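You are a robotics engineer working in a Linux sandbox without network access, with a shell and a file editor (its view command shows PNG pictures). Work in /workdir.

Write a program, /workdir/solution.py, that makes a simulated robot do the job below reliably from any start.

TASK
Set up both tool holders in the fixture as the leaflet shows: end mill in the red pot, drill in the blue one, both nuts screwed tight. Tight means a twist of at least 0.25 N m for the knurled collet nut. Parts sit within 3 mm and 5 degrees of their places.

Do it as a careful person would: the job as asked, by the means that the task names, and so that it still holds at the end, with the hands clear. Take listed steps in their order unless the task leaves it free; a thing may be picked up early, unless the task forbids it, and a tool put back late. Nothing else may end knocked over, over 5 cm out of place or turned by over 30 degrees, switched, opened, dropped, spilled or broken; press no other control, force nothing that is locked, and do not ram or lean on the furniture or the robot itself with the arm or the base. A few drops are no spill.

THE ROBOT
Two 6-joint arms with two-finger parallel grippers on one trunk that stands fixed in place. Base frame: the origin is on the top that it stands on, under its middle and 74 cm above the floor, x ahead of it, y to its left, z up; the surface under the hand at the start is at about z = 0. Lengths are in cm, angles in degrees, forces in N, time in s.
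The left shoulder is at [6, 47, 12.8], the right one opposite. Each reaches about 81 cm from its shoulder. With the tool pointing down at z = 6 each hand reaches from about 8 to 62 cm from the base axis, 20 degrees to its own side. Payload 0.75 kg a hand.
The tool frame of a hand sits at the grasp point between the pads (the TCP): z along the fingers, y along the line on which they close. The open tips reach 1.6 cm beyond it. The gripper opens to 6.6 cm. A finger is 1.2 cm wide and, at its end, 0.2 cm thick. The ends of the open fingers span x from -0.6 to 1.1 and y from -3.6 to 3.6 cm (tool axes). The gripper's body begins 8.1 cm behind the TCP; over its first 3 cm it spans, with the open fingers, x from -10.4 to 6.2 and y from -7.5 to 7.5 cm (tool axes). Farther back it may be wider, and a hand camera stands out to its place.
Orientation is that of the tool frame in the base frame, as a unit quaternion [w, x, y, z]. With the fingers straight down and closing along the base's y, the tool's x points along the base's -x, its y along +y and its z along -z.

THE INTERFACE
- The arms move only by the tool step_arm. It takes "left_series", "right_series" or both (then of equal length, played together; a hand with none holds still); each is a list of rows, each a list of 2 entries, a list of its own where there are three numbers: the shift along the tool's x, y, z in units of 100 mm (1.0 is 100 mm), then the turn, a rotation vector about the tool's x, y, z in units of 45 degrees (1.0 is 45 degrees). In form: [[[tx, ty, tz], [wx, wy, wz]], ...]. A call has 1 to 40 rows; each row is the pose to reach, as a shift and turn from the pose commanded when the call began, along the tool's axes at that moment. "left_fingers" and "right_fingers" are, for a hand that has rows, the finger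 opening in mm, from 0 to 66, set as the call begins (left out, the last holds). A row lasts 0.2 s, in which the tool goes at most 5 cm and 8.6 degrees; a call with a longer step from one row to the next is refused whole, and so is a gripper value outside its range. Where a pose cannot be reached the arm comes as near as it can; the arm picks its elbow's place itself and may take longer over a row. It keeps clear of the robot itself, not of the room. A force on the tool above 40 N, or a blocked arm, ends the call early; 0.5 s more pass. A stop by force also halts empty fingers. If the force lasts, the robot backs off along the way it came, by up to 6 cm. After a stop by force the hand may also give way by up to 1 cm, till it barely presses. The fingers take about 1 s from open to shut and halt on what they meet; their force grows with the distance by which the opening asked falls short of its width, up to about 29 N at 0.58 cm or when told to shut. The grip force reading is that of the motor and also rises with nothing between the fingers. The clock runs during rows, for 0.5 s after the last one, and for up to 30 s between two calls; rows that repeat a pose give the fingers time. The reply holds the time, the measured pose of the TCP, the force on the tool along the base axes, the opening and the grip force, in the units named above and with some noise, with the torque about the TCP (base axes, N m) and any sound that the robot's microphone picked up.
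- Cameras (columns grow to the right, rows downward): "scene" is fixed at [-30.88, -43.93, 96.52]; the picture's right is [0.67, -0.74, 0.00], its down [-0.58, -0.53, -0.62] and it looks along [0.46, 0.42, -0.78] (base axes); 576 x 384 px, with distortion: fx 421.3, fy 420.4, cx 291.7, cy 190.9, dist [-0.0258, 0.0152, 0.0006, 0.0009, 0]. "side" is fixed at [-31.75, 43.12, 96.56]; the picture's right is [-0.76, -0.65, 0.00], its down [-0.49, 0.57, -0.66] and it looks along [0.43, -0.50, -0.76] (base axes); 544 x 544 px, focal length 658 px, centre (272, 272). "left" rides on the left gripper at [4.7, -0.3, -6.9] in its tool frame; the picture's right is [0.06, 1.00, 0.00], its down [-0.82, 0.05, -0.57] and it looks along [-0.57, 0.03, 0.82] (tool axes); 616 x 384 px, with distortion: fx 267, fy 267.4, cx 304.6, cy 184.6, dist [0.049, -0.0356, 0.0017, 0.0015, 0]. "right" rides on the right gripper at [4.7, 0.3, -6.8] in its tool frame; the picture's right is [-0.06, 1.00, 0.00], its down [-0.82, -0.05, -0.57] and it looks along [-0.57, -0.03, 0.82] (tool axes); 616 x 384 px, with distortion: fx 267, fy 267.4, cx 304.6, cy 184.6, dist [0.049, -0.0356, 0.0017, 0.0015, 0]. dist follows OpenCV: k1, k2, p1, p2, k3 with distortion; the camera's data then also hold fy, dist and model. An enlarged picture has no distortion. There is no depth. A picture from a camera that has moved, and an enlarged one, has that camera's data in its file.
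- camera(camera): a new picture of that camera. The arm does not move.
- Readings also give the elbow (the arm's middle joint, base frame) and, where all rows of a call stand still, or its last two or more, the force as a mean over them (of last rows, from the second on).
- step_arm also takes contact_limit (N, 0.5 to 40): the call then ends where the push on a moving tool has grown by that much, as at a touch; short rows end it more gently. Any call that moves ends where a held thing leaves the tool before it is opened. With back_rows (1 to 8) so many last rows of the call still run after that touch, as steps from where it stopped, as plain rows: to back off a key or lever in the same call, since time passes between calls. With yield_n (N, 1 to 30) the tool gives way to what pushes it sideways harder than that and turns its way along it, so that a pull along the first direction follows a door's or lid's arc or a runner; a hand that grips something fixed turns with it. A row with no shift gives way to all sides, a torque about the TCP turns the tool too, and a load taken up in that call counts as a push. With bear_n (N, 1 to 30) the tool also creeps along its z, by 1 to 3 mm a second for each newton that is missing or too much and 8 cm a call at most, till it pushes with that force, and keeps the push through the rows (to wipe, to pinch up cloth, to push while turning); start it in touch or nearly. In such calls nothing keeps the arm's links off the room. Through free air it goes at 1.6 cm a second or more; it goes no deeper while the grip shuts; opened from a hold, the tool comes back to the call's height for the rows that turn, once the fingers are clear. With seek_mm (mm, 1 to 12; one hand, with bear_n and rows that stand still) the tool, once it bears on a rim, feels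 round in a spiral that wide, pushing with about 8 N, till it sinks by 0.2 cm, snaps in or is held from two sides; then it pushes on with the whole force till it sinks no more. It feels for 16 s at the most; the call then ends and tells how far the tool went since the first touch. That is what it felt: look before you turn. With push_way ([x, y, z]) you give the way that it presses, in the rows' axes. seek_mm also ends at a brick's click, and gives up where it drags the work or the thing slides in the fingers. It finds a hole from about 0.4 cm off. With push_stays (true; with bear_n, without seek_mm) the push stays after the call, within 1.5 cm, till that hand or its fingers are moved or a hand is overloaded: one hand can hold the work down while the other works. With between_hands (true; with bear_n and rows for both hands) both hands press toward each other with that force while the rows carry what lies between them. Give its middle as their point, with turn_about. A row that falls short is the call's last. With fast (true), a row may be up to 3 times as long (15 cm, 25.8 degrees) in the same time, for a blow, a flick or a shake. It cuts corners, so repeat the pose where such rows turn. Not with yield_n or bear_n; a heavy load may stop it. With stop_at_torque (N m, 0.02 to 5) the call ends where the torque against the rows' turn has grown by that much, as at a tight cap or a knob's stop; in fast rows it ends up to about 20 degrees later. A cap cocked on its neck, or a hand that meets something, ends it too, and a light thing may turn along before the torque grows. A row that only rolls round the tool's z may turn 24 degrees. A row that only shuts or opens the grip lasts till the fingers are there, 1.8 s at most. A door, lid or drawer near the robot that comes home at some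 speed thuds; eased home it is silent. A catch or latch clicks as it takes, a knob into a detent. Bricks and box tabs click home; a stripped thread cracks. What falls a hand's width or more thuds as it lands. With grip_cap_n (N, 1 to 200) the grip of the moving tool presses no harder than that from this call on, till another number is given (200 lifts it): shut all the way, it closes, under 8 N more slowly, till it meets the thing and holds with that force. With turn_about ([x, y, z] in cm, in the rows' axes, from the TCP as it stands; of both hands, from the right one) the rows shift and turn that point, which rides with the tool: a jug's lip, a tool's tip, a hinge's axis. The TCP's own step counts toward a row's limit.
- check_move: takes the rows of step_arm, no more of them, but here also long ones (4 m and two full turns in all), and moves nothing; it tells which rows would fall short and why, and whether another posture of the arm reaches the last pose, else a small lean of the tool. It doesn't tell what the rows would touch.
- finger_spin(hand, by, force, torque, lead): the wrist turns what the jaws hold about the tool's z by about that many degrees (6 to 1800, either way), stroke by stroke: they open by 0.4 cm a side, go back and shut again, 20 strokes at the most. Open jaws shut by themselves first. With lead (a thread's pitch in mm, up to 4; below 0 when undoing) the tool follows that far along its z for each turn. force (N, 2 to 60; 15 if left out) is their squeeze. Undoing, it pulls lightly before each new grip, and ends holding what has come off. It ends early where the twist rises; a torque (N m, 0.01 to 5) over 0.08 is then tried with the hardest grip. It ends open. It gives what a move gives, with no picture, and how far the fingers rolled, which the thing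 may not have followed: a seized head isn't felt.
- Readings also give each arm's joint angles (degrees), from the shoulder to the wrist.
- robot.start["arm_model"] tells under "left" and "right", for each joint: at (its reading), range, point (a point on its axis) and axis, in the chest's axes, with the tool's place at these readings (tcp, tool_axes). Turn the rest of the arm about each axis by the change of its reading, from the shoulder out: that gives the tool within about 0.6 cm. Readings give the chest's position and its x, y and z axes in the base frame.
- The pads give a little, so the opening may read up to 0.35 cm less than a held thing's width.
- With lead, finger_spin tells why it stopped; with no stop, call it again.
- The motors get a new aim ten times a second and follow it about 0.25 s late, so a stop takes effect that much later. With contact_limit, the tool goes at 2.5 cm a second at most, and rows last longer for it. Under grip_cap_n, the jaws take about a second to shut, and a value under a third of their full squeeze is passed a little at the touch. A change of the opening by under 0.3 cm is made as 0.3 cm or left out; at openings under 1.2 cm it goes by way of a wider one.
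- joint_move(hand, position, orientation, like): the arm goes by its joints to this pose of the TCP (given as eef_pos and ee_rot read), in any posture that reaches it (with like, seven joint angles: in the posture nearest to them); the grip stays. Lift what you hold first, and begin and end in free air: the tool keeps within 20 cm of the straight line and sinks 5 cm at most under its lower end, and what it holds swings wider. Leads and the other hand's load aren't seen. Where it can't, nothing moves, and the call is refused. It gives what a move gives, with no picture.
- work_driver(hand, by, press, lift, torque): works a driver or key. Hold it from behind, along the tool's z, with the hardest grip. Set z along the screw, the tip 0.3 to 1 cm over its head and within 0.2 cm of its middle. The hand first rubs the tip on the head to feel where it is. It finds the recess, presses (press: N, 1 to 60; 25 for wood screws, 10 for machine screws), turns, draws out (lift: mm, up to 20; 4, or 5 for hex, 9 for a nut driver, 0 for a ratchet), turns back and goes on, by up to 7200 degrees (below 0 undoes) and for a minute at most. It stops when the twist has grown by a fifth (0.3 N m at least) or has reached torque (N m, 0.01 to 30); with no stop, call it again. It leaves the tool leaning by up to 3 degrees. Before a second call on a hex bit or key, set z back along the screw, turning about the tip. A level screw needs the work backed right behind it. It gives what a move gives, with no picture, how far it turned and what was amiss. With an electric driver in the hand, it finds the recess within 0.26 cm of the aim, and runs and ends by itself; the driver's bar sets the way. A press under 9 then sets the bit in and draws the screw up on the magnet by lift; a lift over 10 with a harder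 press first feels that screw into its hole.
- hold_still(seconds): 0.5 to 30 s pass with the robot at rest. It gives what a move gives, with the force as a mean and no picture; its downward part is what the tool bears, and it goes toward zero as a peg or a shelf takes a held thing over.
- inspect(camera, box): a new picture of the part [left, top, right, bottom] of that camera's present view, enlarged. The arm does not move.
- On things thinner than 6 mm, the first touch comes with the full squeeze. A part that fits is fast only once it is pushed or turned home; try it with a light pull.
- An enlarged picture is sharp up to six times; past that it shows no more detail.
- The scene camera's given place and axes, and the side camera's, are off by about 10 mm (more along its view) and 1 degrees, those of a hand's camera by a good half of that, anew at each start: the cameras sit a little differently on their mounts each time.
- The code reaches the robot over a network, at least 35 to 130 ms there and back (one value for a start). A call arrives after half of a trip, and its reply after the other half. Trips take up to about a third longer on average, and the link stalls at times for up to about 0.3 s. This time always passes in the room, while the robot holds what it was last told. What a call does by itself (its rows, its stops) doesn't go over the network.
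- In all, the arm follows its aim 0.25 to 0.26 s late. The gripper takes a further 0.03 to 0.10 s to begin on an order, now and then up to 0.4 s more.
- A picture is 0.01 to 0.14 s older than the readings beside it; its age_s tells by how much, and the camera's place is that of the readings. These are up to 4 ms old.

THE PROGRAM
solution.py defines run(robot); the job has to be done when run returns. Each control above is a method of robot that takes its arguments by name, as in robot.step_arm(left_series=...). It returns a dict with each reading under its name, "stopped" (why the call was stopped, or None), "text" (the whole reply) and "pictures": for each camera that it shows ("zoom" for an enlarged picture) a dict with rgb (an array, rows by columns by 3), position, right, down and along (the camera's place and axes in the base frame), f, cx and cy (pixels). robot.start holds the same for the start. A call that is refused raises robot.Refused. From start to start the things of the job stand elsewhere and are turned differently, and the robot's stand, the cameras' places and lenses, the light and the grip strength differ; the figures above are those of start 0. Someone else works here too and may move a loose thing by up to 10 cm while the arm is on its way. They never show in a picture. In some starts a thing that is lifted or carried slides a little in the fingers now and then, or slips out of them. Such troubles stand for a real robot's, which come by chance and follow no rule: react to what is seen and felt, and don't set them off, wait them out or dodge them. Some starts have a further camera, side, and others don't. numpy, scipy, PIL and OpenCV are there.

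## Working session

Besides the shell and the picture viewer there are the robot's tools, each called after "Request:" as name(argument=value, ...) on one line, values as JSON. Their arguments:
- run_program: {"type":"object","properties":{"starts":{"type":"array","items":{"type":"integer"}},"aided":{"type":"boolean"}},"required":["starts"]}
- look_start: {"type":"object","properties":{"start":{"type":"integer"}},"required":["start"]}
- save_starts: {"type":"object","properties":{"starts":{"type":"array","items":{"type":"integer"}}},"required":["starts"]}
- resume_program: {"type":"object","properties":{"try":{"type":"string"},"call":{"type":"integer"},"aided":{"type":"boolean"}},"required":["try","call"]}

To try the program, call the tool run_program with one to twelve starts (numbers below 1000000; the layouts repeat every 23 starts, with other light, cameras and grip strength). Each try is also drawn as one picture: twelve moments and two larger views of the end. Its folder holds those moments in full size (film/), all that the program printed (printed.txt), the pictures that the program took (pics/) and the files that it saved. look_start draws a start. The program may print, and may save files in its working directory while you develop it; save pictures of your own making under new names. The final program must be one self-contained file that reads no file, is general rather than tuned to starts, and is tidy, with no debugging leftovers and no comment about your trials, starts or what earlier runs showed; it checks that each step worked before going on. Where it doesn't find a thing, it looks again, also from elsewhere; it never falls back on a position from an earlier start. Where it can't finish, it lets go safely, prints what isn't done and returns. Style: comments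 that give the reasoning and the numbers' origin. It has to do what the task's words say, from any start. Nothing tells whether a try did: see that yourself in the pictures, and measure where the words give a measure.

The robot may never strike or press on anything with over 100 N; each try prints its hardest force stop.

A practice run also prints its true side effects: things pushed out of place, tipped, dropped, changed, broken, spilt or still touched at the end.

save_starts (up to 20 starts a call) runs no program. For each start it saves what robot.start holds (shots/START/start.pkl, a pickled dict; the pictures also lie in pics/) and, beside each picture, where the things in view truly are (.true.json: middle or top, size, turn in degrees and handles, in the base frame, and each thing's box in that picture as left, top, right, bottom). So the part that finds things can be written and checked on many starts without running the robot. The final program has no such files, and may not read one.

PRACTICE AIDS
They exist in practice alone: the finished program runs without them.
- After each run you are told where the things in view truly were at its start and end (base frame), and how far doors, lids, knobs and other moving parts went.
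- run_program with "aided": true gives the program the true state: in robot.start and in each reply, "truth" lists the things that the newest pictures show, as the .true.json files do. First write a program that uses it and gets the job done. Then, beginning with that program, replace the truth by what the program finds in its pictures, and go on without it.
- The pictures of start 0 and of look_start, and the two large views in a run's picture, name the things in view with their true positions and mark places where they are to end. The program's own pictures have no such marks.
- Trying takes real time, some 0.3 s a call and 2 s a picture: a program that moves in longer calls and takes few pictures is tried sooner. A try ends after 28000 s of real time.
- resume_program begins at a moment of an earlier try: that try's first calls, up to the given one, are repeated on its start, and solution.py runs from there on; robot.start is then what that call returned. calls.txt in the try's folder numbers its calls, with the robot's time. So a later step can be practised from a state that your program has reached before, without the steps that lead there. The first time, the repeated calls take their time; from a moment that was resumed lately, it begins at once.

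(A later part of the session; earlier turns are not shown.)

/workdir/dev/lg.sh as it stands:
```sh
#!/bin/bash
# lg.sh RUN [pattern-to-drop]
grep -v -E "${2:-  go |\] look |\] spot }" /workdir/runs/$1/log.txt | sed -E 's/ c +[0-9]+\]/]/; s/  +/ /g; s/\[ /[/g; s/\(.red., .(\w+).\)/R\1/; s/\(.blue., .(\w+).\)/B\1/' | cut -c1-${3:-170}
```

Request:
run_program(starts=[0,1,2,3,4,5,6,7,8,9,10,11], aided=true)

```text
start 0: the program ran to its end; ended at 1379 s after 392 calls; force stops 0; side effects: none; picture: runs/025_start0/film.png
truly, at the start (base frame, cm): tightening fixture middle [18.3, -9.0, 5.0], turned 0.0 degrees; tool holder middle [20.2, 17.2, 2.3], turned -130.0 degrees; red collet middle [9.7, -24.7, 2.5], turned -82.0 degrees; end mill middle [22.6, -23.0, 4.9], turned -82.0 degrees; tool holder middle [20.3, 23.9, 1.9], turned -6.0 degrees; blue collet middle [10.6, -31.6, 2.5], turned -82.0 degrees; twist drill middle [23.5, -29.9, 4.9], turned -82.0 degrees; knurled collet nut middle [16.2, -23.8, 3.3], turned -82.0 degrees; knurled collet nut middle [17.2, -30.7, 3.3], turned -82.0 degrees; collet board middle [16.3, -27.3, 1.2], turned -82.0 degrees
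truly, at the end (base frame, cm): tightening fixture middle [18.3, -9.0, 5.0], turned 0.0 degrees; tool holder middle [13.8, -9.0, 8.4], turned -1.0 degrees; red collet middle [13.8, -9.0, 14.3], turned -18.0 degrees; end mill middle [13.8, -9.0, 15.5], turned -79.0 degrees; tool holder middle [22.8, -9.0, 8.4], turned 0.0 degrees; blue collet middle [22.8, -9.0, 14.3], turned -91.0 degrees; twist drill middle [23.5, -29.9, 4.9], turned -82.0 degrees; knurled collet nut middle [13.8, -9.0, 15.0], turned -75.0 degrees; knurled collet nut middle [17.2, -30.7, 3.3], turned -82.0 degrees; collet board middle [16.3, -27.3, 1.2], turned -82.0 degrees; tool set leaflet middle [44.6, -7.1, 13.3], turned -89.0 degrees
Not done: collet for the blue pot, drill, nut for the blue pot

start 1: the simulator could not run this start; take another

start 2: the program ran to its end; ended at 1703 s after 484 calls; force stops 1, the hardest at 40 N; side effects: collet nut is still touched; picture: runs/025_start2/film.png
truly, at the start (base frame, cm): tightening fixture middle [13.0, -4.0, 5.0], turned -90.0 degrees; tool holder middle [9.0, 10.9, 2.3], turned 99.0 degrees; red collet middle [12.2, -22.9, 2.5], turned -93.0 degrees; end mill middle [25.1, -23.5, 4.9], turned -93.0 degrees; tool holder middle [26.7, 18.2, 2.1], turned 98.0 degrees; blue collet middle [11.8, -29.9, 2.5], turned -93.0 degrees; twist drill middle [24.8, -30.5, 4.9], turned -93.0 degrees; knurled collet nut middle [18.8, -23.2, 3.3], turned -93.0 degrees; knurled collet nut middle [18.4, -30.2, 3.3], turned -93.0 degrees; collet board middle [18.2, -26.7, 1.2], turned -93.0 degrees; tool set leaflet middle [42.4, -8.0, 13.3], turned -81.0 degrees
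truly, at the end (base frame, cm): tightening fixture middle [13.0, -4.0, 5.0], turned -90.0 degrees; tool holder middle [13.0, -8.5, 8.4], turned -91.0 degrees; red collet middle [13.0, 0.5, 14.3], turned -91.0 degrees; end mill middle [13.0, 0.5, 15.5], turned -165.0 degrees; tool holder middle [13.0, 0.5, 8.4], turned 89.0 degrees; blue collet middle [13.0, -8.5, 14.3], turned -86.0 degrees; twist drill middle [24.8, -30.5, 4.9], turned -93.0 degrees; knurled collet nut middle [18.8, -23.2, 3.3], turned -93.0 degrees; knurled collet nut middle [13.0, 0.5, 15.4], turned -47.0 degrees; taper stand middle [9.8, 17.7, 4.3], turned -65.0 degrees; collet board middle [18.2, -26.7, 1.2], turned -93.0 degrees; tool set leaflet middle [44.8, -7.0, 13.3], turned -87.0 degrees
or('dev limit')
                                                ^^^^^^^^^^^^^^^^^^^^^^^^^^^^^^^
TimeoutError: dev limit

start 3: the simulator could not run this start; take another

start 4: the program did not end by itself; ended at 236 s after 52 calls; force stops 0; side effects: none; picture: runs/025_start4/film.png
truly, at the start (base frame, cm): tightening fixture middle [18.5, -3.8, 5.0], turned 104.0 degrees; tool holder middle [7.7, 11.9, 6.5], turned -36.0 degrees; red collet middle [7.3, -25.8, 2.5], turned -75.0 degrees; end mill middle [19.8, -22.3, 4.9], turned -75.0 degrees; tool holder middle [16.1, 34.7, 2.1], turned 16.0 degrees; blue collet middle [9.1, -32.5, 2.5], turned -75.0 degrees; twist drill middle [21.7, -29.1, 4.9], turned -75.0 degrees; knurled collet nut middle [13.6, -24.0, 3.3], turned -75.0 degrees; knurled collet nut middle [15.5, -30.8, 3.3], turned -75.0 degrees; collet board middle [14.2, -27.5, 1.2], turned -75.0 degrees; tool set leaflet middle [45.4, -2.7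, 13.3], turned -89.0 degrees
truly, at the end (base frame, cm): tightening fixture middle [18.5, -3.8, 5.0], turned 104.0 degrees; tool holder middle [7.7, 11.9, 6.5], turned -36.0 degrees; red collet middle [7.3, -25.8, 2.5], turned -75.0 degrees; end mill middle [19.8, -22.3, 4.9], turned -75.0 degrees; tool holder middle [16.1, 34.7, 2.1], turned 16.0 degrees; blue collet middle [9.1, -32.5, 2.5], turned -75.0 degrees; twist drill middle [21.7, -29.1, 4.9], turned -75.0 degrees; knurled collet nut middle [13.6, -24.0, 3.3], turned -75.0 degrees; knurled collet nut middle [15.5, -30.8, 3.3], turned -75.0 degrees; taper stand middle [16.1, 15.6, 4.3], turned -74.0 degrees; collet board middle [14.2, -27.5, 1.2], turned -75.0 degrees

start 5: the program did not end by itself; ended at 167 s after 41 calls; force stops 0; side effects: none; picture: runs/025_start5/film.png
truly, at the start (base frame, cm): tightening fixture middle [13.0, -4.0, 5.0], turned -90.0 degrees; tool holder middle [5.0, 24.9, 2.3], turned -131.0 degrees; red collet middle [6.8, -24.4, 1.7], turned -62.0 degrees; end mill middle [24.3, -21.5, 4.9], turned -90.0 degrees; tool holder middle [13.9, 10.8, 2.1], turned 73.0 degrees; blue collet middle [26.3, -33.0, 1.7], turned -172.0 degrees; twist drill middle [24.3, -28.5, 4.9], turned -90.0 degrees; knurled collet nut middle [17.9, -21.5, 3.3], turned -90.0 degrees; knurled collet nut middle [17.9, -28.5, 3.3], turned -90.0 degrees; collet board middle [17.5, -25.0, 1.2], turned -90.0 degrees; taper stand middle [19.7, 16.2, 4.3], turned -100.0 degrees
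truly, at the end (base frame, cm): tightening fixture middle [13.0, -4.0, 5.0], turned -90.0 degrees; tool holder middle [5.0, 24.9, 2.3], turned -131.0 degrees; red collet middle [6.8, -24.4, 1.7], turned -62.0 degrees; end mill middle [24.3, -21.5, 4.9], turned -90.0 degrees; tool holder middle [13.9, 10.8, 2.1], turned 73.0 degrees; blue collet middle [26.3, -33.0, 1.7], turned -172.0 degrees; twist drill middle [24.3, -28.5, 4.9], turned -90.0 degrees; knurled collet nut middle [17.9, -21.5, 3.3], turned -90.0 degrees; knurled collet nut middle [17.9, -28.5, 3.3], turned -90.0 degrees; collet board middle [17.5, -25.0, 1.2], turned -90.0 degrees; taper stand middle [19.7, 16.2, 4.3], turned -100.0 degrees

start 6: the program ran to its end; ended at 916 s after 196 calls; force stops 0; side effects: none; picture: runs/025_start6/film.png
truly, at the start (base frame, cm): tightening fixture middle [15.5, -6.8, 5.0], turned -90.0 degrees; tool holder middle [10.1, 13.9, 3.1], turned -69.0 degrees; red collet middle [12.8, -22.6, 2.5], turned -86.0 degrees; end mill middle [25.7, -21.7, 4.9], turned -86.0 degrees; tool holder middle [29.2, 13.2, 2.3], turned 1.0 degrees; blue collet middle [13.2, -29.5, 2.5], turned -86.0 degrees; twist drill middle [26.2, -28.7, 4.9], turned -86.0 degrees; knurled collet nut middle [19.4, -22.1, 3.3], turned -86.0 degrees; knurled collet nut middle [19.8, -29.1, 3.3], turned -86.0 degrees; collet board middle [19.2, -25.6, 1.2], turned -86.0 degrees; tool set leaflet middle [42.7, -8.5, 13.3], turned -88.0 degrees
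truly, at the end (base frame, cm): tightening fixture middle [15.5, -6.8, 5.0], turned -90.0 degrees; tool holder middle [15.5, -11.3, 8.4], turned 90.0 degrees; red collet middle [12.8, -22.6, 2.5], turned -86.0 degrees; end mill middle [25.7, -21.7, 4.9], turned -86.0 degrees; tool holder middle [29.2, 13.2, 2.3], turned 1.0 degrees; blue collet middle [15.5, -11.3, 14.3], turned -79.0 degrees; twist drill middle [26.2, -28.7, 4.9], turned -86.0 degrees; knurled collet nut middle [19.4, -22.1, 3.3], turned -86.0 degrees; knurled collet nut middle [19.8, -29.1, 3.3], turned -86.0 degrees; collet board middle [19.2, -25.6, 1.2], turned -86.0 degrees; tool set leaflet middle [42.7, -8.5, 13.3], turned -88.0 degrees
Not done: holder for the red pot, collet for the red pot, end mill, nut for the red pot, collet for the blue pot, drill, nut for the blue pot

start 7: the program ran to its end; ended at 700 s after 205 calls; force stops 0; side effects: holder is still touched; picture: runs/025_start7/film.png
truly, at the start (base frame, cm): tightening fixture middle [13.0, -4.0, 5.0], turned -90.0 degrees; tool holder middle [-3.6, 24.7, 2.1], turned -121.0 degrees; red collet middle [9.3, -20.3, 2.5], turned -89.0 degrees; end mill middle [22.3, -20.0, 4.9], turned -89.0 degrees; tool holder middle [25.3, 12.3, 6.5], turned -65.0 degrees; blue collet middle [12.2, -33.0, 1.7], turned -157.0 degrees; twist drill middle [22.5, -27.0, 4.9], turned -89.0 degrees; knurled collet nut middle [15.9, -20.1, 3.3], turned -89.0 degrees; knurled collet nut middle [16.1, -27.1, 3.3], turned -89.0 degrees; collet board middle [15.6, -23.6, 1.2], turned -89.0 degrees
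truly, at the end (base frame, cm): tightening fixture middle [13.0, -4.0, 5.0], turned -90.0 degrees; tool holder middle [39.2, 44.0, 28.9], turned -18.0 degrees; red collet middle [9.3, -20.3, 2.5], turned -89.0 degrees; end mill middle [22.3, -20.0, 4.9], turned -89.0 degrees; tool holder middle [25.3, 12.3, 6.5], turned -65.0 degrees; blue collet middle [12.2, -33.0, 1.7], turned -157.0 degrees; twist drill middle [22.5, -27.0, 4.9], turned -89.0 degrees; knurled collet nut middle [15.9, -20.1, 3.3], turned -89.0 degrees; knurled collet nut middle [16.1, -27.1, 3.3], turned -89.0 degrees; collet board middle [15.6, -23.6, 1.2], turned -89.0 degrees
Not done: holder for the red pot, collet for the red pot, end mill, nut for the red pot, holder for the blue pot, collet for the blue pot, drill, nut for the blue pot

start 8: the program ran to its end; ended at 997 s after 349 calls; force stops 0; side effects: holder is still touched; picture: runs/025_start8/film.png
truly, at the start (base frame, cm): tightening fixture middle [17.2, -2.6, 5.0], turned 67.0 degrees; tool holder middle [10.3, 20.9, 2.4], turned -87.0 degrees; red collet middle [8.1, -22.2, 2.5], turned -83.0 degrees; end mill middle [21.0, -20.7, 4.9], turned -83.0 degrees; tool holder middle [22.7, 15.8, 8.0], turned -87.0 degrees; blue collet middle [23.9, -32.0, 1.7], turned -158.0 degrees; twist drill middle [21.8, -27.6, 4.9], turned -83.0 degrees; knurled collet nut middle [14.6, -21.4, 3.3], turned -83.0 degrees; knurled collet nut middle [15.4, -28.3, 3.3], turned -83.0 degrees; tool set leaflet middle [39.8, -16.2, 13.3], turned -85.0 degrees; collet board middle [14.6, -24.9, 1.2], turned -83.0 degrees; taper stand middle [18.5, 15.6, 4.3], turned -87.0 degrees
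truly, at the end (base frame, cm): tightening fixture middle [17.2, -2.6, 5.0], turned 67.0 degrees; tool holder middle [39.3, 44.0, 28.8], turned -11.0 degrees; red collet middle [8.1, -22.2, 2.5], turned -83.0 degrees; end mill middle [21.0, -20.7, 4.9], turned -83.0 degrees; tool holder middle [40.6, 28.1, 2.1], turned 112.0 degrees; blue collet middle [23.9, -32.0, 1.7], turned -158.0 degrees; twist drill middle [21.8, -27.6, 4.9], turned -83.0 degrees; knurled collet nut middle [14.6, -21.4, 3.3], turned -83.0 degrees; knurled collet nut middle [15.4, -28.3, 3.3], turned -83.0 degrees; tool set leaflet middle [39.6, -17.1, 13.3], turned -84.0 degrees; collet board middle [14.6, -24.9, 1.2], turned -83.0 degrees
Not done: holder for the red pot, collet for the red pot, end mill, nut for the red pot, holder for the blue pot, collet for the blue pot, drill, nut for the blue pot

start 9: the program ran to its end; ended at 998 s after 362 calls; force stops 0; side effects: twist drill is still touched; picture: runs/025_start9/film.png
truly, at the start (base frame, cm): tightening fixture middle [13.0, -4.0, 5.0], turned -90.0 degrees; tool holder middle [14.0, 12.9, 3.4], turned 156.0 degrees; red collet middle [6.5, -27.7, 1.7], turned -136.0 degrees; end mill middle [24.8, -23.7, 4.9], turned -97.0 degrees; tool holder middle [28.4, 35.6, 2.3], turned -94.0 degrees; blue collet middle [11.0, -29.0, 2.5], turned -97.0 degrees; twist drill middle [23.9, -30.6, 4.9], turned -97.0 degrees; knurled collet nut middle [18.4, -22.9, 3.3], turned -97.0 degrees; knurled collet nut middle [17.5, -29.8, 3.3], turned -97.0 degrees; collet board middle [17.6, -26.3, 1.2], turned -97.0 degrees; tool set leaflet middle [41.5, -12.6, 13.3], turned -85.0 degrees
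truly, at the end (base frame, cm): tightening fixture middle [13.0, -4.0, 5.0], turned -90.0 degrees; tool holder middle [13.0, -8.5, 8.4], turned -90.0 degrees; red collet middle [13.0, 0.5, 14.3], turned -70.0 degrees; end mill middle [24.8, -23.7, 4.9], turned -97.0 degrees; tool holder middle [13.0, 0.5, 8.4], turned -90.0 degrees; blue collet middle [13.0, -8.5, 14.3], turned -9.0 degrees; twist drill middle [40.6, -43.5, 30.7], turned -136.0 degrees; knurled collet nut middle [18.4, -22.9, 3.3], turned -97.0 degrees; knurled collet nut middle [17.5, -29.8, 3.3], turned -97.0 degrees; tool set leaflet middle [42.5, -12.2, 13.3], turned -88.0 degrees; collet board middle [17.6, -26.3, 1.2], turned -97.0 degrees; taper stand middle [21.0, 16.4, 4.3], turned -89.0 degrees
Not done: end mill, nut for the red pot, drill, nut for the blue pot

start 10: the program ran to its end; ended at 446 s after 161 calls; force stops 0; side effects: holder is still touched; picture: runs/025_start10/film.png
truly, at the start (base frame, cm): tightening fixture middle [18.3, -3.6, 5.0], turned 14.0 degrees; tool holder middle [16.6, 11.3, 3.1], turned -144.0 degrees; red collet middle [11.2, -18.1, 2.5], turned -111.0 degrees; end mill middle [23.3, -22.8, 4.9], turned -111.0 degrees; tool holder middle [24.9, 9.9, 2.5], turned 139.0 degrees; blue collet middle [8.7, -24.6, 2.5], turned -111.0 degrees; twist drill middle [20.8, -29.3, 4.9], turned -111.0 degrees; knurled collet nut middle [17.4, -20.5, 3.3], turned -111.0 degrees; knurled collet nut middle [14.8, -27.0, 3.3], turned -111.0 degrees; collet board middle [15.7, -23.6, 1.2], turned -111.0 degrees
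truly, at the end (base frame, cm): tightening fixture middle [18.3, -3.6, 5.0], turned 14.0 degrees; tool holder middle [39.3, 44.0, 28.3], turned 145.0 degrees; red collet middle [11.2, -18.1, 2.5], turned -111.0 degrees; end mill middle [23.3, -22.8, 4.9], turned -111.0 degrees; tool holder middle [24.9, 9.9, 2.5], turned 139.0 degrees; blue collet middle [8.7, -24.6, 2.5], turned -111.0 degrees; twist drill middle [20.8, -29.3, 4.9], turned -111.0 degrees; knurled collet nut middle [17.4, -20.5, 3.3], turned -111.0 degrees; knurled collet nut middle [14.8, -27.0, 3.3], turned -111.0 degrees; collet board middle [15.7, -23.6, 1.2], turned -111.0 degrees
Not done: holder for the red pot, collet for the red pot, end mill, nut for the red pot, holder for the blue pot, collet for the blue pot, drill, nut for the blue pot

start 11: the simulator could not run this start; take another
```

```bash
cd /workdir; ls runs | grep 025; for s in 4 5 1 3; do echo "== $s"; ls runs/025_start$s; tail -3 runs/025_start$s/log.txt | cut -c1-200; tail -5 runs/025_start$s/printed.txt; done; free -m; dmesg 2>/dev/null | tail -5; cat /sys/fs/cgroup/memory.events /sys/fs/cgroup/memory.peak 2>/dev/null
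```

```text
025_start0
025_start1
025_start10
025_start11
025_start2
025_start3
025_start4
025_start5
025_start6
025_start7
025_start8
025_start9
== 4
calls.txt
film
film.png
log.txt
pics
printed.txt
solution.py
[ 50  199.1 c   81] look 25 left tcp [40.56 23.   20.75] q [-28.  -3. 101. -17.  58. 104.] anch True (0.74, 374, 0.1)
[ 50  199.1 c   84] spot ('blue', 'holder') False None None
[ 51  235.2 c   90]   go l v 20 tcp [ 3.03 10.75 26.22] err [ 0.12 -0.06 -0.06] dq [ 0.18 -0.04  0.15  0.01 -0.3   0.21] F [  2. -12.   5.] M -0.16
== 5
calls.txt
film
film.png
log.txt
pics
printed.txt
solution.py
[ 39  157.3 c   82] spot ('red', 'collet') False (array([ 36.03, -17.97,   1.26]), 83) None
[ 40  167.1 c   82]   go r v 20 tcp [ 22.72 -47.08  16.44] err [0.11 0.03 0.06] dq [ 0.24  0.29 -0.26  0.12  0.11 -0.29] F [ 8. -4.  0.] M -0.08
[ 41  167.1 c   82] look 20 right tcp [ 22.74 -46.99  16.45] q [ -33.  -21.  133.   24.   98. -119.] anch True (0.76, 369, 0.15)
== 1
cp_blue_holder.pkl
cp_red_holder.pkl
log.txt
pics
printed.txt
solution.py
[134  424.0 c  102] measure foot [-7.4  -0.07  3.71] slant -69.4 side 0.3 | [28.96 27.21  4.97] tilt 89.4 MOVED w 4.55 TRUE d [ 0.09 -0.05  0.06] tilt 90
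[136  441.1 c  103]   go l v 15 tcp [14.37  0.56 19.05] err [ 0.14 -0.05 -0.38] dq [ 0.    0.61 -0.57  0.49  0.18 -0.4 ] F [-1.  1. -2.] M 0.22
[137  441.1 c  143] look 43 left tcp [14.47  0.57 19.11] q [-59.  39.  64. -62. 109. -67.] anch True (0.72, 216, 0.08)
== 3
log.txt
pics
printed.txt
solution.py
[ 57  402.3 c  192] spot ('red', 'collet') False None None
[ 58  422.8 c  192]   go l v 20 tcp [39.58 33.25 30.49] err [ 0.08 -0.03 -0.04] dq [-0.05  0.38 -0.41  0.05  0.3  -0.18] F [-11.   3.  -7.] M 0.05
[ 59  422.8 c  192] look 28 left tcp [39.58 33.16 30.5 ] q [-16.  11.  62. -11. 120. -68.] anch False (0.0, 0, 0.0)
               total        used        free      shared  buff/cache   available
Mem:            3984         365        3602          13         240        3618
Swap:              0           0           0
```

```bash
cd /workdir; dev/lg.sh 025_start0 "  go |\] look |\] spot |nudge|fingers|turning_plan" 230 | sed 's/np.float64//g' | head -150
```

```text
[18 44.9] find leaflet [45.68 -6.6 13.27] [46.46 -6.61 -0.04] tilt 0.3
[18 44.9] find stand [15.33 11.12 4.42] [15.33 11.13 0.01] tilt 0.2
[22 59.6] find Rholder [20.29 23.8 1.73] [26.52 23.23 0.15] tilt 75.9
[22 59.6] find Bholder [20.22 17.03 2.17] [25.2 12.93 2.18] tilt 90.1
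[22 59.6] find board [16.46 -27.44 1.13] [16.47 -27.44 -0.05] tilt 0.2
[22 59.6] find Rcollet [9.72 -24.83 2.5 ] [9.72 -24.83 0.8 ] tilt 0.0
[27 84.4] find Bcollet [10.71 -31.74 2.5 ] [10.71 -31.74 0.8 ] tilt 0.0
[27 84.4] find Rcutter [22.73 -23.1 4.95] [22.73 -23.1 0.8 ] tilt 0.0
[27 84.4] find Bcutter [23.68 -29.99 4.9 ] [23.68 -29.99 0.8 ] tilt 0.0
[27 84.4] find Rnut [16.39 -23.89 3.28] [16.39 -23.89 2.08] tilt 0.0
[27 84.4] find Bnut [17.32 -30.82 3.28] [17.32 -30.82 2.08] tilt 0.0
[27 84.4] choose Bholder True None
[27 84.4] CHECKPOINT blue_holder call 27
[27 84.4] choose Bholder True None
[27 84.4] choose Bholder False left (8.2, 4.6, 0.6) open 5.2 foot [-7.73 0. -0.42] slant -100.0 side 0.0
[30 103.9] confirm True [26.45 22.8 0.26] tilt 76.6 (0.82, 345, 0.03) TRUE d [0.09 0.43 0.15] tilt 77
[32 107.7] settle 0.04 miss [0.04 0.01 0.01] n 1
[35 111.3] measure foot [-7.85 0.02 -0.5 ] slant -99.6 side -0.1 | [26.58 22.73 5.16] tilt 76.3 w 4.54 TRUE d [0.05 0.38 0.02] tilt 77
[37 117.6] measure foot [-7.87 0.01 -0.48] slant -99.5 side 0.0 | [41.55 30.32 8.96] tilt 89.6 w 4.54 TRUE d [0.03 0.25 0.1 ] tilt 90
[41 125.8] put_down Bholder [41.39 30.11 2.3 ] tilt 90.0
[45 132.1] find Bholder [35.19 27.44 2.02] [40.95 30.34 1.94] tilt 89.3
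[45 132.1] choose Bholder True left (8.2, 4.6, 1.0) open 6.6 foot [-7.36 0. 3.4 ] slant -70.0 side 0.0
[47 136.4] confirm True [41.09 30.32 1.81] tilt 89.5 (0.77, 269, 0.18) TRUE d [0.04 0.04 0.24] tilt 90
[49 140.2] settle 0.05 miss [-0.03 -0.04 0.03] n 1
[52 143.9] measure foot [-7.48 0.01 3.19] slant -70.5 side -0.0 | [41.11 30.36 4.79] tilt 89.6 w 4.52 TRUE d [-0.09 0.13 0.16] tilt 90
[55 156.7] measure foot [-7.49 -0.01 3.18] slant -70.5 side 0.0 | [22.92 -8.46 10.22] tilt 2.0 w 4.52 TRUE d [-0.16 0.07 0.03] tilt 2
[57 159.8] measure foot [-7.46 0.01 3.21] slant -70.3 side -0.0 | [23.01 -9.39 11.44] tilt 0.4 w 4.52 TRUE d [-0.1 0.05 0.01] tilt 0
[58 161.5] settle 0.11 miss [0.03 0.11 -0.4 ] n 1
[59 166.9] lower 4.83 short -0.35 tcp [23.08 -8.68 14.76] F [0.8, 0.2, -1.2]
[60 169.5] lower 3.75 short -0.10 tcp [22.99 -8.65 10.91] F [-1.7, 2.3, -2.7]
[61 169.5] measure foot [-7.49 -0.01 3.19] slant -70.5 side -0.0 | [22.86 -9.05 2.71] tilt 0.7 w 4.52 TRUE d [-0.13 0.13 0.14] tilt 1
[64 175.2] PRINT no clear way for the left arm
[71 204.6] inspect Bholder True [-0.04 0.06 2.67] tilt 0.6 yaw 60 (0.7, 464, 0.13) ag 0.78 TRUE foot 2.8 off 0.3 tilt 0 yaw 61 fix [18.3, -9.0] 0.0
[76 216.0] settle 0.05 miss [0.03 0.01 0.09] n 2
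[81 229.6] lower 0.14 short -0.01 tcp [23.23 -9.27 15.2 ] F [0.1, 0.8, -0.5]
[91 244.3] settle 0.06 miss [-0.01 0.04 0.78] n 11
[92 246.3] lower 0.52 short 0.21 tcp [23.3 -9.06 14.12] F [0.8, -0.3, -0.3]
[99 264.1] inspect Bholder True [-0.06 0.08 1.79] tilt 0.5 yaw -0 (0.76, 459, 0.12) ag 9.00 TRUE foot 1.9 off 0.2 tilt 0 yaw 0 fix [18.3, -9.0] 0.0
[99 264.1] CHECKPOINT red_holder call 99
[99 264.1] choose Rholder True left (8.2, 4.6, 1.0) open 5.2 foot [-4.92 0. 6.88] slant -40.0 side 0.0
[102 298.2] confirm True [25.14 12.72 2.22] tilt 90.1 (0.66, 248, 0.4) TRUE d [0.02 0.35 0.09] tilt 90
[104 334.8] settle 0.09 miss [-0.08 0.04 -0.05] n 1
[107 338.7] measure foot [-4.67 -0.01 6.85] slant -39.2 side 0.1 | [25.09 12.93 4.84] tilt 89.3 w 4.55 TRUE d [0.1 0.28 0.18] tilt 90
[109 350.1] measure foot [-4.77 -0.02 6.8 ] slant -39.7 side 0.1 | [14.18 -8.9 10.8 ] tilt 1.0 w 4.54 TRUE d [-0.13 0.1 0.05] tilt 1
[111 354.7] measure foot [-4.79 -0. 6.79] slant -39.8 side 0.1 | [14.07 -8.91 10.78] tilt 0.7 w 4.54 TRUE d [-0.16 0.09 0.07] tilt 1
[111 354.7] settle 0.23 miss [-0.1 -0.2 0.42] n 0
[112 362.1] lower 3.78 short -0.46 tcp [14.31 -8.49 14.83] F [-0.1, -2.0, -1.8]
[113 364.9] lower 3.64 short 0.22 tcp [14.34 -8.55 11.41] F [0.3, -0.9, -1.7]
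[114 364.9] measure foot [-4.75 -0.01 6.81] slant -39.6 side 0.1 | [14.02 -9.16 3.16] tilt 0.4 w 4.54 TRUE d [-0.12 0.1 -0.01] tilt 0
[122 389.4] inspect Rholder True [0.07 0.06 2.73] tilt 0.4 yaw 9 (0.74, 467, 0.05) ag 9.00 TRUE foot 2.8 off 0.1 tilt 0 yaw 8 fix [18.3, -9.0] 0.0
[126 400.5] settle 0.04 miss [0.01 0.02 0.08] n 1
[131 409.3] lower 0.42 short -0.24 tcp [14.21 -9.11 14.95] F [0.3, 1.0, -1.6]
[141 422.4] settle 0.07 miss [0.06 0.02 0.59] n 11
[142 424.5] lower 0.71 short 0.09 tcp [14.23 -9.01 13.99] F [-0.8, -1.1, 8.0]
[149 439.7] inspect Rholder True [0.02 0.1 1.85] tilt 0.5 yaw -0 (0.74, 441, 0.05) ag 9.00 TRUE foot 1.9 off 0.2 tilt 0 yaw 0 fix [18.3, -9.0] 0.0
[149 439.7] CHECKPOINT blue_collet call 149
[149 439.7] choose Bcollet True right (2.75, 2.53, 0.5) open 4.5 foot [0.35 0. 3.85] slant 0.0 side 0.0
[151 446.6] confirm True [10.73 -31.83 0.79] tilt 0.2 (0.59, 164, 0.11) TRUE d [-0.14 0.23 0.01] tilt 0
[152 450.3] settle 0.14 miss [-0.06 0.05 -0.3 ] n 0
[155 453.9] measure foot [0.15 0. 4.17] slant 0.0 side 0.0 | [10.88 -31.65 3.74] tilt 0.3 w 2.41 TRUE d [-0.09 0.06 0.06] tilt 0
[157 460.5] measure foot [0.18 0. 4.13] slant 0.4 side 0.1 | [22.87 -9. 16.28] tilt 0.2 w 2.41 TRUE d [-0.16 0.19 -0.08] tilt 1
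[157 460.5] settle 0.15 miss [0.1 -0.11 -0. ] n 0
[158 464.0] lower 0.88 short -0.15 tcp [23.14 -8.93 19.38] F [0.3, 2.1, 3.5]
[159 464.0] measure foot [0.17 -0. 4.14] slant 0.3 side 0.0 | [23.08 -9.08 15.25] tilt 0.1 w 2.41 TRUE d [-0.18 0.18 -0.15] tilt 0
[160 466.4] settle 0.02 miss [-0.01 -0.01 0.24] n 1
[161 481.3] lower 1.76 short -0.01 tcp [23.06 -9.1 17.52] F [0.9, 1.4, 3.6]
[162 513.0] lower 0.69 short -0.05 tcp [23.02 -9.05 16.79] F [1.3, 3.8, 8.6]
[163 513.0] measure foot [0.4 0.01 3.93] slant 2.3 side -0.0 | [22.84 -9.43 12.87] tilt 2.6 MOVED w 2.41 TRUE d [-0.07 0.36 -0.27] tilt 0
[170 525.9] inspect Bcollet False [0.09 -0.1 12.64] tilt 2.1 yaw -2 (0.6, 304, 0.09) ag 0.15 TRUE foot 12.6 off 0.2 tilt 0 yaw 89 fix [18.3, -9.0] 0.0
[243 1056.6] PRINT the collet for the blue pot is not to be seen
[243 1056.6] CHECKPOINT red_collet call 243
[243 1056.6] choose Rcollet True right (2.75, 2.53, 0.5) open 4.5 foot [0.35 0. 3.85] slant 0.0 side 0.0
[245 1065.5] confirm True [9.83 -24.78 0.77] tilt 0.2 (0.63, 173, 0.02) TRUE d [-0.14 0.08 0.03] tilt 0
[247 1069.8] settle 0.01 miss [0.01 0. -0.02] n 1
[250 1073.2] measure foot [0.33 -0.01 3.84] slant 0.2 side 0.1 | [9.88 -24.72 3.77] tilt 0.1 w 2.41 TRUE d [-0.18 0.12 0.03] tilt 0
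[252 1077.7] measure foot [0.31 0. 3.85] slant 0.3 side -0.0 | [14.16 -9.12 16.24] tilt 0.4 w 2.41 TRUE d [-0.16 0.13 -0.04] tilt 1
[252 1077.7] settle 0.20 miss [-0.2 0.01 -0. ] n 0
[253 1080.6] lower 0.84 short -0.15 tcp [14.24 -8.83 19.1 ] F [0.5, 0.5, 3.3]
[254 1080.6] measure foot [0.32 0.01 3.84] slant 0.2 side -0.0 | [14.15 -9.12 15.25] tilt 0.1 w 2.41 TRUE d [-0.15 0.12 -0.05] tilt 1
[256 1083.7] settle 0.02 miss [-0. 0.01 0.36] n 2
[257 1086.1] lower 1.64 short 0.28 tcp [14.01 -8.84 17.53] F [0.2, 0.1, 2.6]
[258 1087.9] lower 0.98 short -0.09 tcp [14.03 -8.82 16.46] F [2.9, 5.8, 15.3]
[259 1087.9] measure foot [0.28 0.01 3.89] slant -0.0 side 0.0 | [13.94 -9.07 12.57] tilt 0.6 w 2.41 TRUE d [-0.15 0.08 0.03] tilt 0
[266 1100.0] inspect Rcollet False [0.02 -0.15 12.83] tilt 1.2 yaw -3 (0.56, 332, 0.05) ag 0.17 TRUE foot 12.6 off 0.3 tilt 0 yaw -87 fix [18.3, -9.0] 0.0
[268 1104.9] find Rcollet [13.84 -9.13 14.34] [13.76 -9.13 12.64] tilt 2.7
[268 1104.9] choose Rcollet True right (2.75, 2.53, 0.5) open 4.5 foot [0.35 0. 3.85] slant 0.0 side 0.0
[270 1112.5] confirm True [13.62 -9.18 12.85] tilt 4.4 (0.53, 164, 0.05) TRUE d [-0.03 0.1 -0.24] tilt 0
[271 1116.0] settle 0.13 miss [0.09 0.07 -0.16] n 0
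[274 1119.6] measure foot [0.04 -0. 3.99] slant -2.7 side -0.0 | [13.76 -9.15 16.74] tilt 2.5 w 2.41 TRUE d [-0.09 0.17 -0.14] tilt 0
[276 1124.0] measure foot [0.01 0.02 4.03] slant -2.8 side -0.3 | [13.89 -9.1 16.1 ] tilt 0.2 w 2.41 TRUE d [-0.19 0.2 -0.1 ] tilt 2
[276 1124.0] settle 0.08 miss [0.08 -0.01 0.1 ] n 0
[277 1127.2] lower 0.70 short 0.06 tcp [13.93 -8.83 19.48] F [1.1, 0.2, 3.5]
[278 1127.2] measure foot [0.04 0.02 4.02] slant -2.4 side -0.2 | [13.87 -9.08 15.47] tilt 0.8 w 2.41 TRUE d [-0.18 0.16 -0.07] tilt 2
[278 1127.2] settle 0.10 miss [0.1 -0.03 -0. ] n 0
[279 1130.5] lower 2.07 short -0.15 tcp [13.98 -8.87 17.26] F [2.0, 1.9, 3.5]
[280 1132.1] lower 0.55 short -0.04 tcp [14.01 -8.93 16.68] F [1.9, 5.1, 7.8]
[281 1132.1] measure foot [0.23 -0.02 3.9 ] slant -0.2 side 0.0 | [13.97 -9.37 12.82] tilt 2.9 w 2.41 TRUE d [-0.17 0.28 -0.21] tilt 1
[288 1144.3] inspect Rcollet True [-0.16 -0.05 12.69] tilt 2.0 yaw 6 (0.53, 328, 0.06) ag 0.21 TRUE foot 12.6 off 0.2 tilt 0 yaw -17 fix [18.3, -9.0] 0.0
[288 1144.3] CHECKPOINT red_cutter call 288
[288 1144.3] choose Rcutter True right (3.5, 1.2, 0.8) open 3.2 foot [0.35 0. 4.3 ] slant 0.0 side 0.0
[290 1149.1] confirm True [22.78 -22.96 0.74] tilt 0.2 (0.87, 135, 0.04) TRUE d [-0.17 -0.02 0.01] tilt 0
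[292 1153.3] settle 0.13 miss [-0.1 0.08 0. ] n 1
[295 1156.7] measure foot [0.35 -0. 4.32] slant 1.3 side 0.0 | [22.75 -23.06 3.67] tilt 1.3 w 1.1 TRUE d [-0.17 -0.03 0.08] tilt 0
[297 1161.2] measure foot [0.37 0. 4.24] slant 1.0 side 0.1 | [13.96 -9.03 17.95] tilt 0.4 w 1.1 TRUE d [-0.14 0.06 -0.1 ] tilt 1
[297 1161.2] settle 0.07 miss [0.01 -0.07 -0. ] n 0
[298 1164.5] lower 1.45 short -0.20 tcp [13.91 -8.85 20.55] F [0.5, 1.4, 3.3]
[299 1164.5] measure foot [0.38 0. 4.2 ] slant 0.9 side 0.1 | [13.83 -9.15 16.34] tilt 0.3 w 1.1 TRUE d [-0.12 0.07 -0.09] tilt 1
[300 1166.5] settle 0.02 miss [-0. 0.02 0.22] n 1
[301 1168.7] lower 1.58 short 0.26 tcp [14.02 -8.8 19.17] F [0.8, 0.5, 2.7]
[302 1170.5] lower 1.16 short 0.03 tcp [14.01 -8.8 18.04] F [-0.1, 0.8, 3.1]
[303 1170.5] measure foot [0.26 0. 4.26] slant -0.3 side 0.0 | [13.97 -8.94 13.77] tilt 1.9 w 1.1 TRUE d [-0.12 0.07 -0.02] tilt 1
[310 1181.7] inspect Rcutter True [-0.06 0.12 11.53] tilt 1.7 yaw -4 (0.66, 112, 0.04) ag 0.41 TRUE foot 11.3 off 0.2 tilt 0 yaw -78 fix [18.3, -9.0] 0.0
[310 1181.7] CHECKPOINT red_nut call 310
[310 1181.7] choose Rnut True right (1.4, 4.12, 0.9) open 6.1 foot [0. 0. 2.1] slant 0.0 side 0.0
[312 1186.5] confirm True [16.41 -23.89 2.1 ] tilt 0.2 (0.74, 194, 0.03) TRUE d [-0.21 0.09 -0. ] tilt 0
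[313 1189.5] settle 0.08 miss [-0.04 -0.04 -0.15] n 0
[316 1193.2] measure foot [-0.02 0.01 2.29] slant -0.4 side -0.1 | [16.42 -23.94 5.03] tilt 0.5 w 4.0 TRUE d [-0.22 0.05 -0.03] tilt 0
[318 1197.3] measure foot [0.01 0.02 2.27] slant -0.0 side -0.1 | [13.88 -9.15 21.01] tilt 0.1 w 4.0 TRUE d [-0.18 0.14 -0.01] tilt 0
[318 1197.3] settle 0.09 miss [0.08 0.04 -0. ] n 0
[319 1202.4] lower 5.51 short -0.14 tcp [13.85 -9.12 17.64] F [0.2, 0.2, 3.4]
[320 1202.4] measure foot [-0.04 0.02 2.31] slant -0.9 side -0.1 | [13.79 -9.08 15.35] tilt 0.6 w 4.0 TRUE d [-0.1 0.1 -0.05] tilt 0
[322 1205.5] settle 0.05 miss [-0.02 0.04 0.28] n 2
[323 1207.2] lower 0.72 short 0.16 tcp [13.99 -9.15 16.97] F [0.4, 1.6, 4.4]
[324 1207.2] measure foot [-0.03 0.01 2.3 ] slant -0.8 side -0.0 | [13.98 -9.13 14.66] tilt 0.6 w 4.0 TRUE d [-0.17 0.14 -0.06] tilt 0
[331 1219.5] inspect Rnut True [-0.03 0.02 14.48] tilt 0.5 yaw -7 (0.81, 338, 0.15) ag 0.56 TRUE foot 14.5 off 0.2 tilt 0 yaw -59 fix [18.3, -9.0] 0.0
[334 1228.7] settle 0.04 miss [-0.04 0. 0.01] n 0
[337 1241.2] roll 234 twist 0.09 lag 0.7 tcp [13.94 -9.1 15.84] roll 109.6 w 4.09 13.7 F [-2. -1. 3.] [([18.3, -9.0, 5.0], 0, 0.0), ([13.8, -9.0, 15.6], 0, 68.0)]
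[338 1246.1] roll -233 twist -0.03 lag -0.3 tcp [13.99 -9.19 15.83] roll -122.8 w 5.49 0.1 F [-1. -5. 0.] 
[339 1247.3] settle 0.04 miss [-0.03 -0.03 0.02] n 1
[342 1257.7] roll 234 twist 0.08 lag 0.5 tcp [13.9 -9.01 16.19] roll 110.4 w 4.16 13.6 F [-1. -1. 3.] [([18.3, -9.0, 5.0], 0, 0.0), ([13.8, -8.9, 15.5], 1, -166.0)]
[343 1262.7] roll -234 twist -0.03 lag -0.6 tcp [13.93 -8.99 16.17] roll -122.8 w 5.56 0.1 F [0. 3. 2.] 
[344 1264.0] settle 0.10 miss [0.03 -0.1 0.03] n 1
[347 1277.0] roll 234 twist 0.07 lag 0.5 tcp [13.86 -9.03 16.09] roll 110.1 w 4.1 13.4 F [-0. 0. -0.] [([18.3, -9.0, 5.0], 0, 0.0), ([13.8, -9.0, 15.4], 0, -37.0)]
[348 1282.0] roll -234 twist -0.00 lag -0.3 tcp [14.03 -9.11 16.07] roll -123.0 w 5.51 0.0 F [1. 1. 1.] 
[348 1282.0] settle 0.08 miss [-0.06 0.01 0.12] n 0
[351 1292.3] roll 234 twist 0.05 lag 0.4 tcp [13.88 -9.02 16.03] roll 110.3 w 4.03 12.5 F [0. 1. -0.] [([18.3, -9.0, 5.0], 0, 0.0), ([13.8, -9.0, 15.3], 0, 90.0)]
[352 1297.3] roll -234 twist 0.02 lag -0.3 tcp [14.07 -9.11 16.02] roll -123.1 w 5.53 0.1 F [-1. -2. -1.] 
[352 1297.3] settle 0.12 miss [-0.1 0.01 0.16] n 0
[355 1309.0] roll 234 twist 0.08 lag 0.8 tcp [13.88 -9.07 16. ] roll 109.9 w 4.09 13.1 F [-1. 0. -0.] [([18.3, -9.0, 5.0], 0, 0.0), ([13.8, -9.0, 15.2], 0, -144.0)]
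[356 1313.9] roll -234 twist -0.03 lag 0.0 tcp [14.07 -9.1 16.01] roll -123.1 w 5.49 0.1 F [-1. -2. -2.] 
[357 1315.2] settle 0.11 miss [0.03 0.09 0.17] n 1
[360 1330.3] roll 234 twist 0.06 lag 0.6 tcp [14.01 -9.09 16.11] roll 110.4 w 4.18 13.7 F [0. 0. 0.] [([18.3, -9.0, 5.0], 0, 0.0), ([13.8, -9.0, 15.1], 0, -16.0)]
[361 1335.5] roll -234 twist -0.04 lag -0.5 tcp [13.98 -9.1 16.12] roll -122.7 w 5.56 0.0 F [0. 2. 0.] 
[361 1335.5] settle 0.03 miss [-0. 0.01 0.06] n 0
[363 1340.5] !! step_arm stopped in row 11 (right hand): the torque grew by the amount asked; the commanded pose is now the measured one []
[364 1340.5] roll 234 twist -0.07 lag 0.0 tcp [13.97 -9.09 16.11] roll -62.6 w 4.03 13.5 F [-1. -1. 1.] [([18.3, -9.0, 5.0], 0, 0.0), ([13.8, -9.0, 15.1], 0, -67.0)]
[367 1344.3] roll 1 twist 0.12 lag 1.3 tcp [13.96 -9.09 16.11] roll -62.9 w 4.01 28.1 F [1. 2. 2.] [([18.3, -9.0, 5.0], 0, 0.0), ([13.8, -9.0, 15.1], 0, -67.0)]
[369 1346.3] roll 1 twist 0.19 lag 1.3 tcp [13.96 -9.09 16.11] roll -61.9 w 4.01 28.4 F [2. 4. 3.] [([18.3, -9.0, 5.0], 0, 0.0), ([13.8, -9.0, 15.1], 0, -68.0)]
[371 1348.3] roll 1 twist 0.21 lag 1.7 tcp [13.95 -9.09 16.11] roll -61.3 w 4.01 28.7 F [-0. -1. -0.] [([18.3, -9.0, 5.0], 0, 0.0), ([13.8, -9.0, 15.1], 0, -68.0)]
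[373 1350.3] roll 1 twist 0.24 lag 2.1 tcp [13.96 -9.09 16.1 ] roll -60.7 w 4.01 28.5 F [-2. -5. 0.] [([18.3, -9.0, 5.0], 0, 0.0), ([13.8, -9.0, 15.1], 0, -69.0)]
```

```bash
cd /workdir; ls; wc -l src/*; ls runs | tail -30; cat dev/lg.sh
```

```text
build.py
dev
exp
log.txt
mont.py
pics
runs
shots
solution.py
src
start0
v
    18 src/00_head.py
    70 src/10_geom.py
   221 src/20_solids.py
   122 src/25_shapes.py
   277 src/30_vision.py
   368 src/40_arm.py
   420 src/50_bench.py
   327 src/60_hands.py
   302 src/70_job.py
  2125 total
014_start3
014_start6
014_start9
015_start1
015_start11
015_start13
015_start16
015_start3
015_start6
016_start13
017_start13
018_start13
019_start13
020_start13
021_start13
022_start13
023_start13
024_start13
025_start0
025_start1
025_start10
025_start11
025_start2
025_start3
025_start4
025_start5
025_start6
025_start7
025_start8
025_start9
#!/bin/bash
# lg.sh RUN [pattern-to-drop]
grep -v -E "${2:-  go |\] look |\] spot }" /workdir/runs/$1/log.txt | sed -E 's/ c +[0-9]+\]/]/; s/  +/ /g; s/\[ /[/g; s/\(.red., .(\w+).\)/R\1/; s/\(.blue., .(\w+).\)/B\1/' | cut -c1-${3:-170}
```

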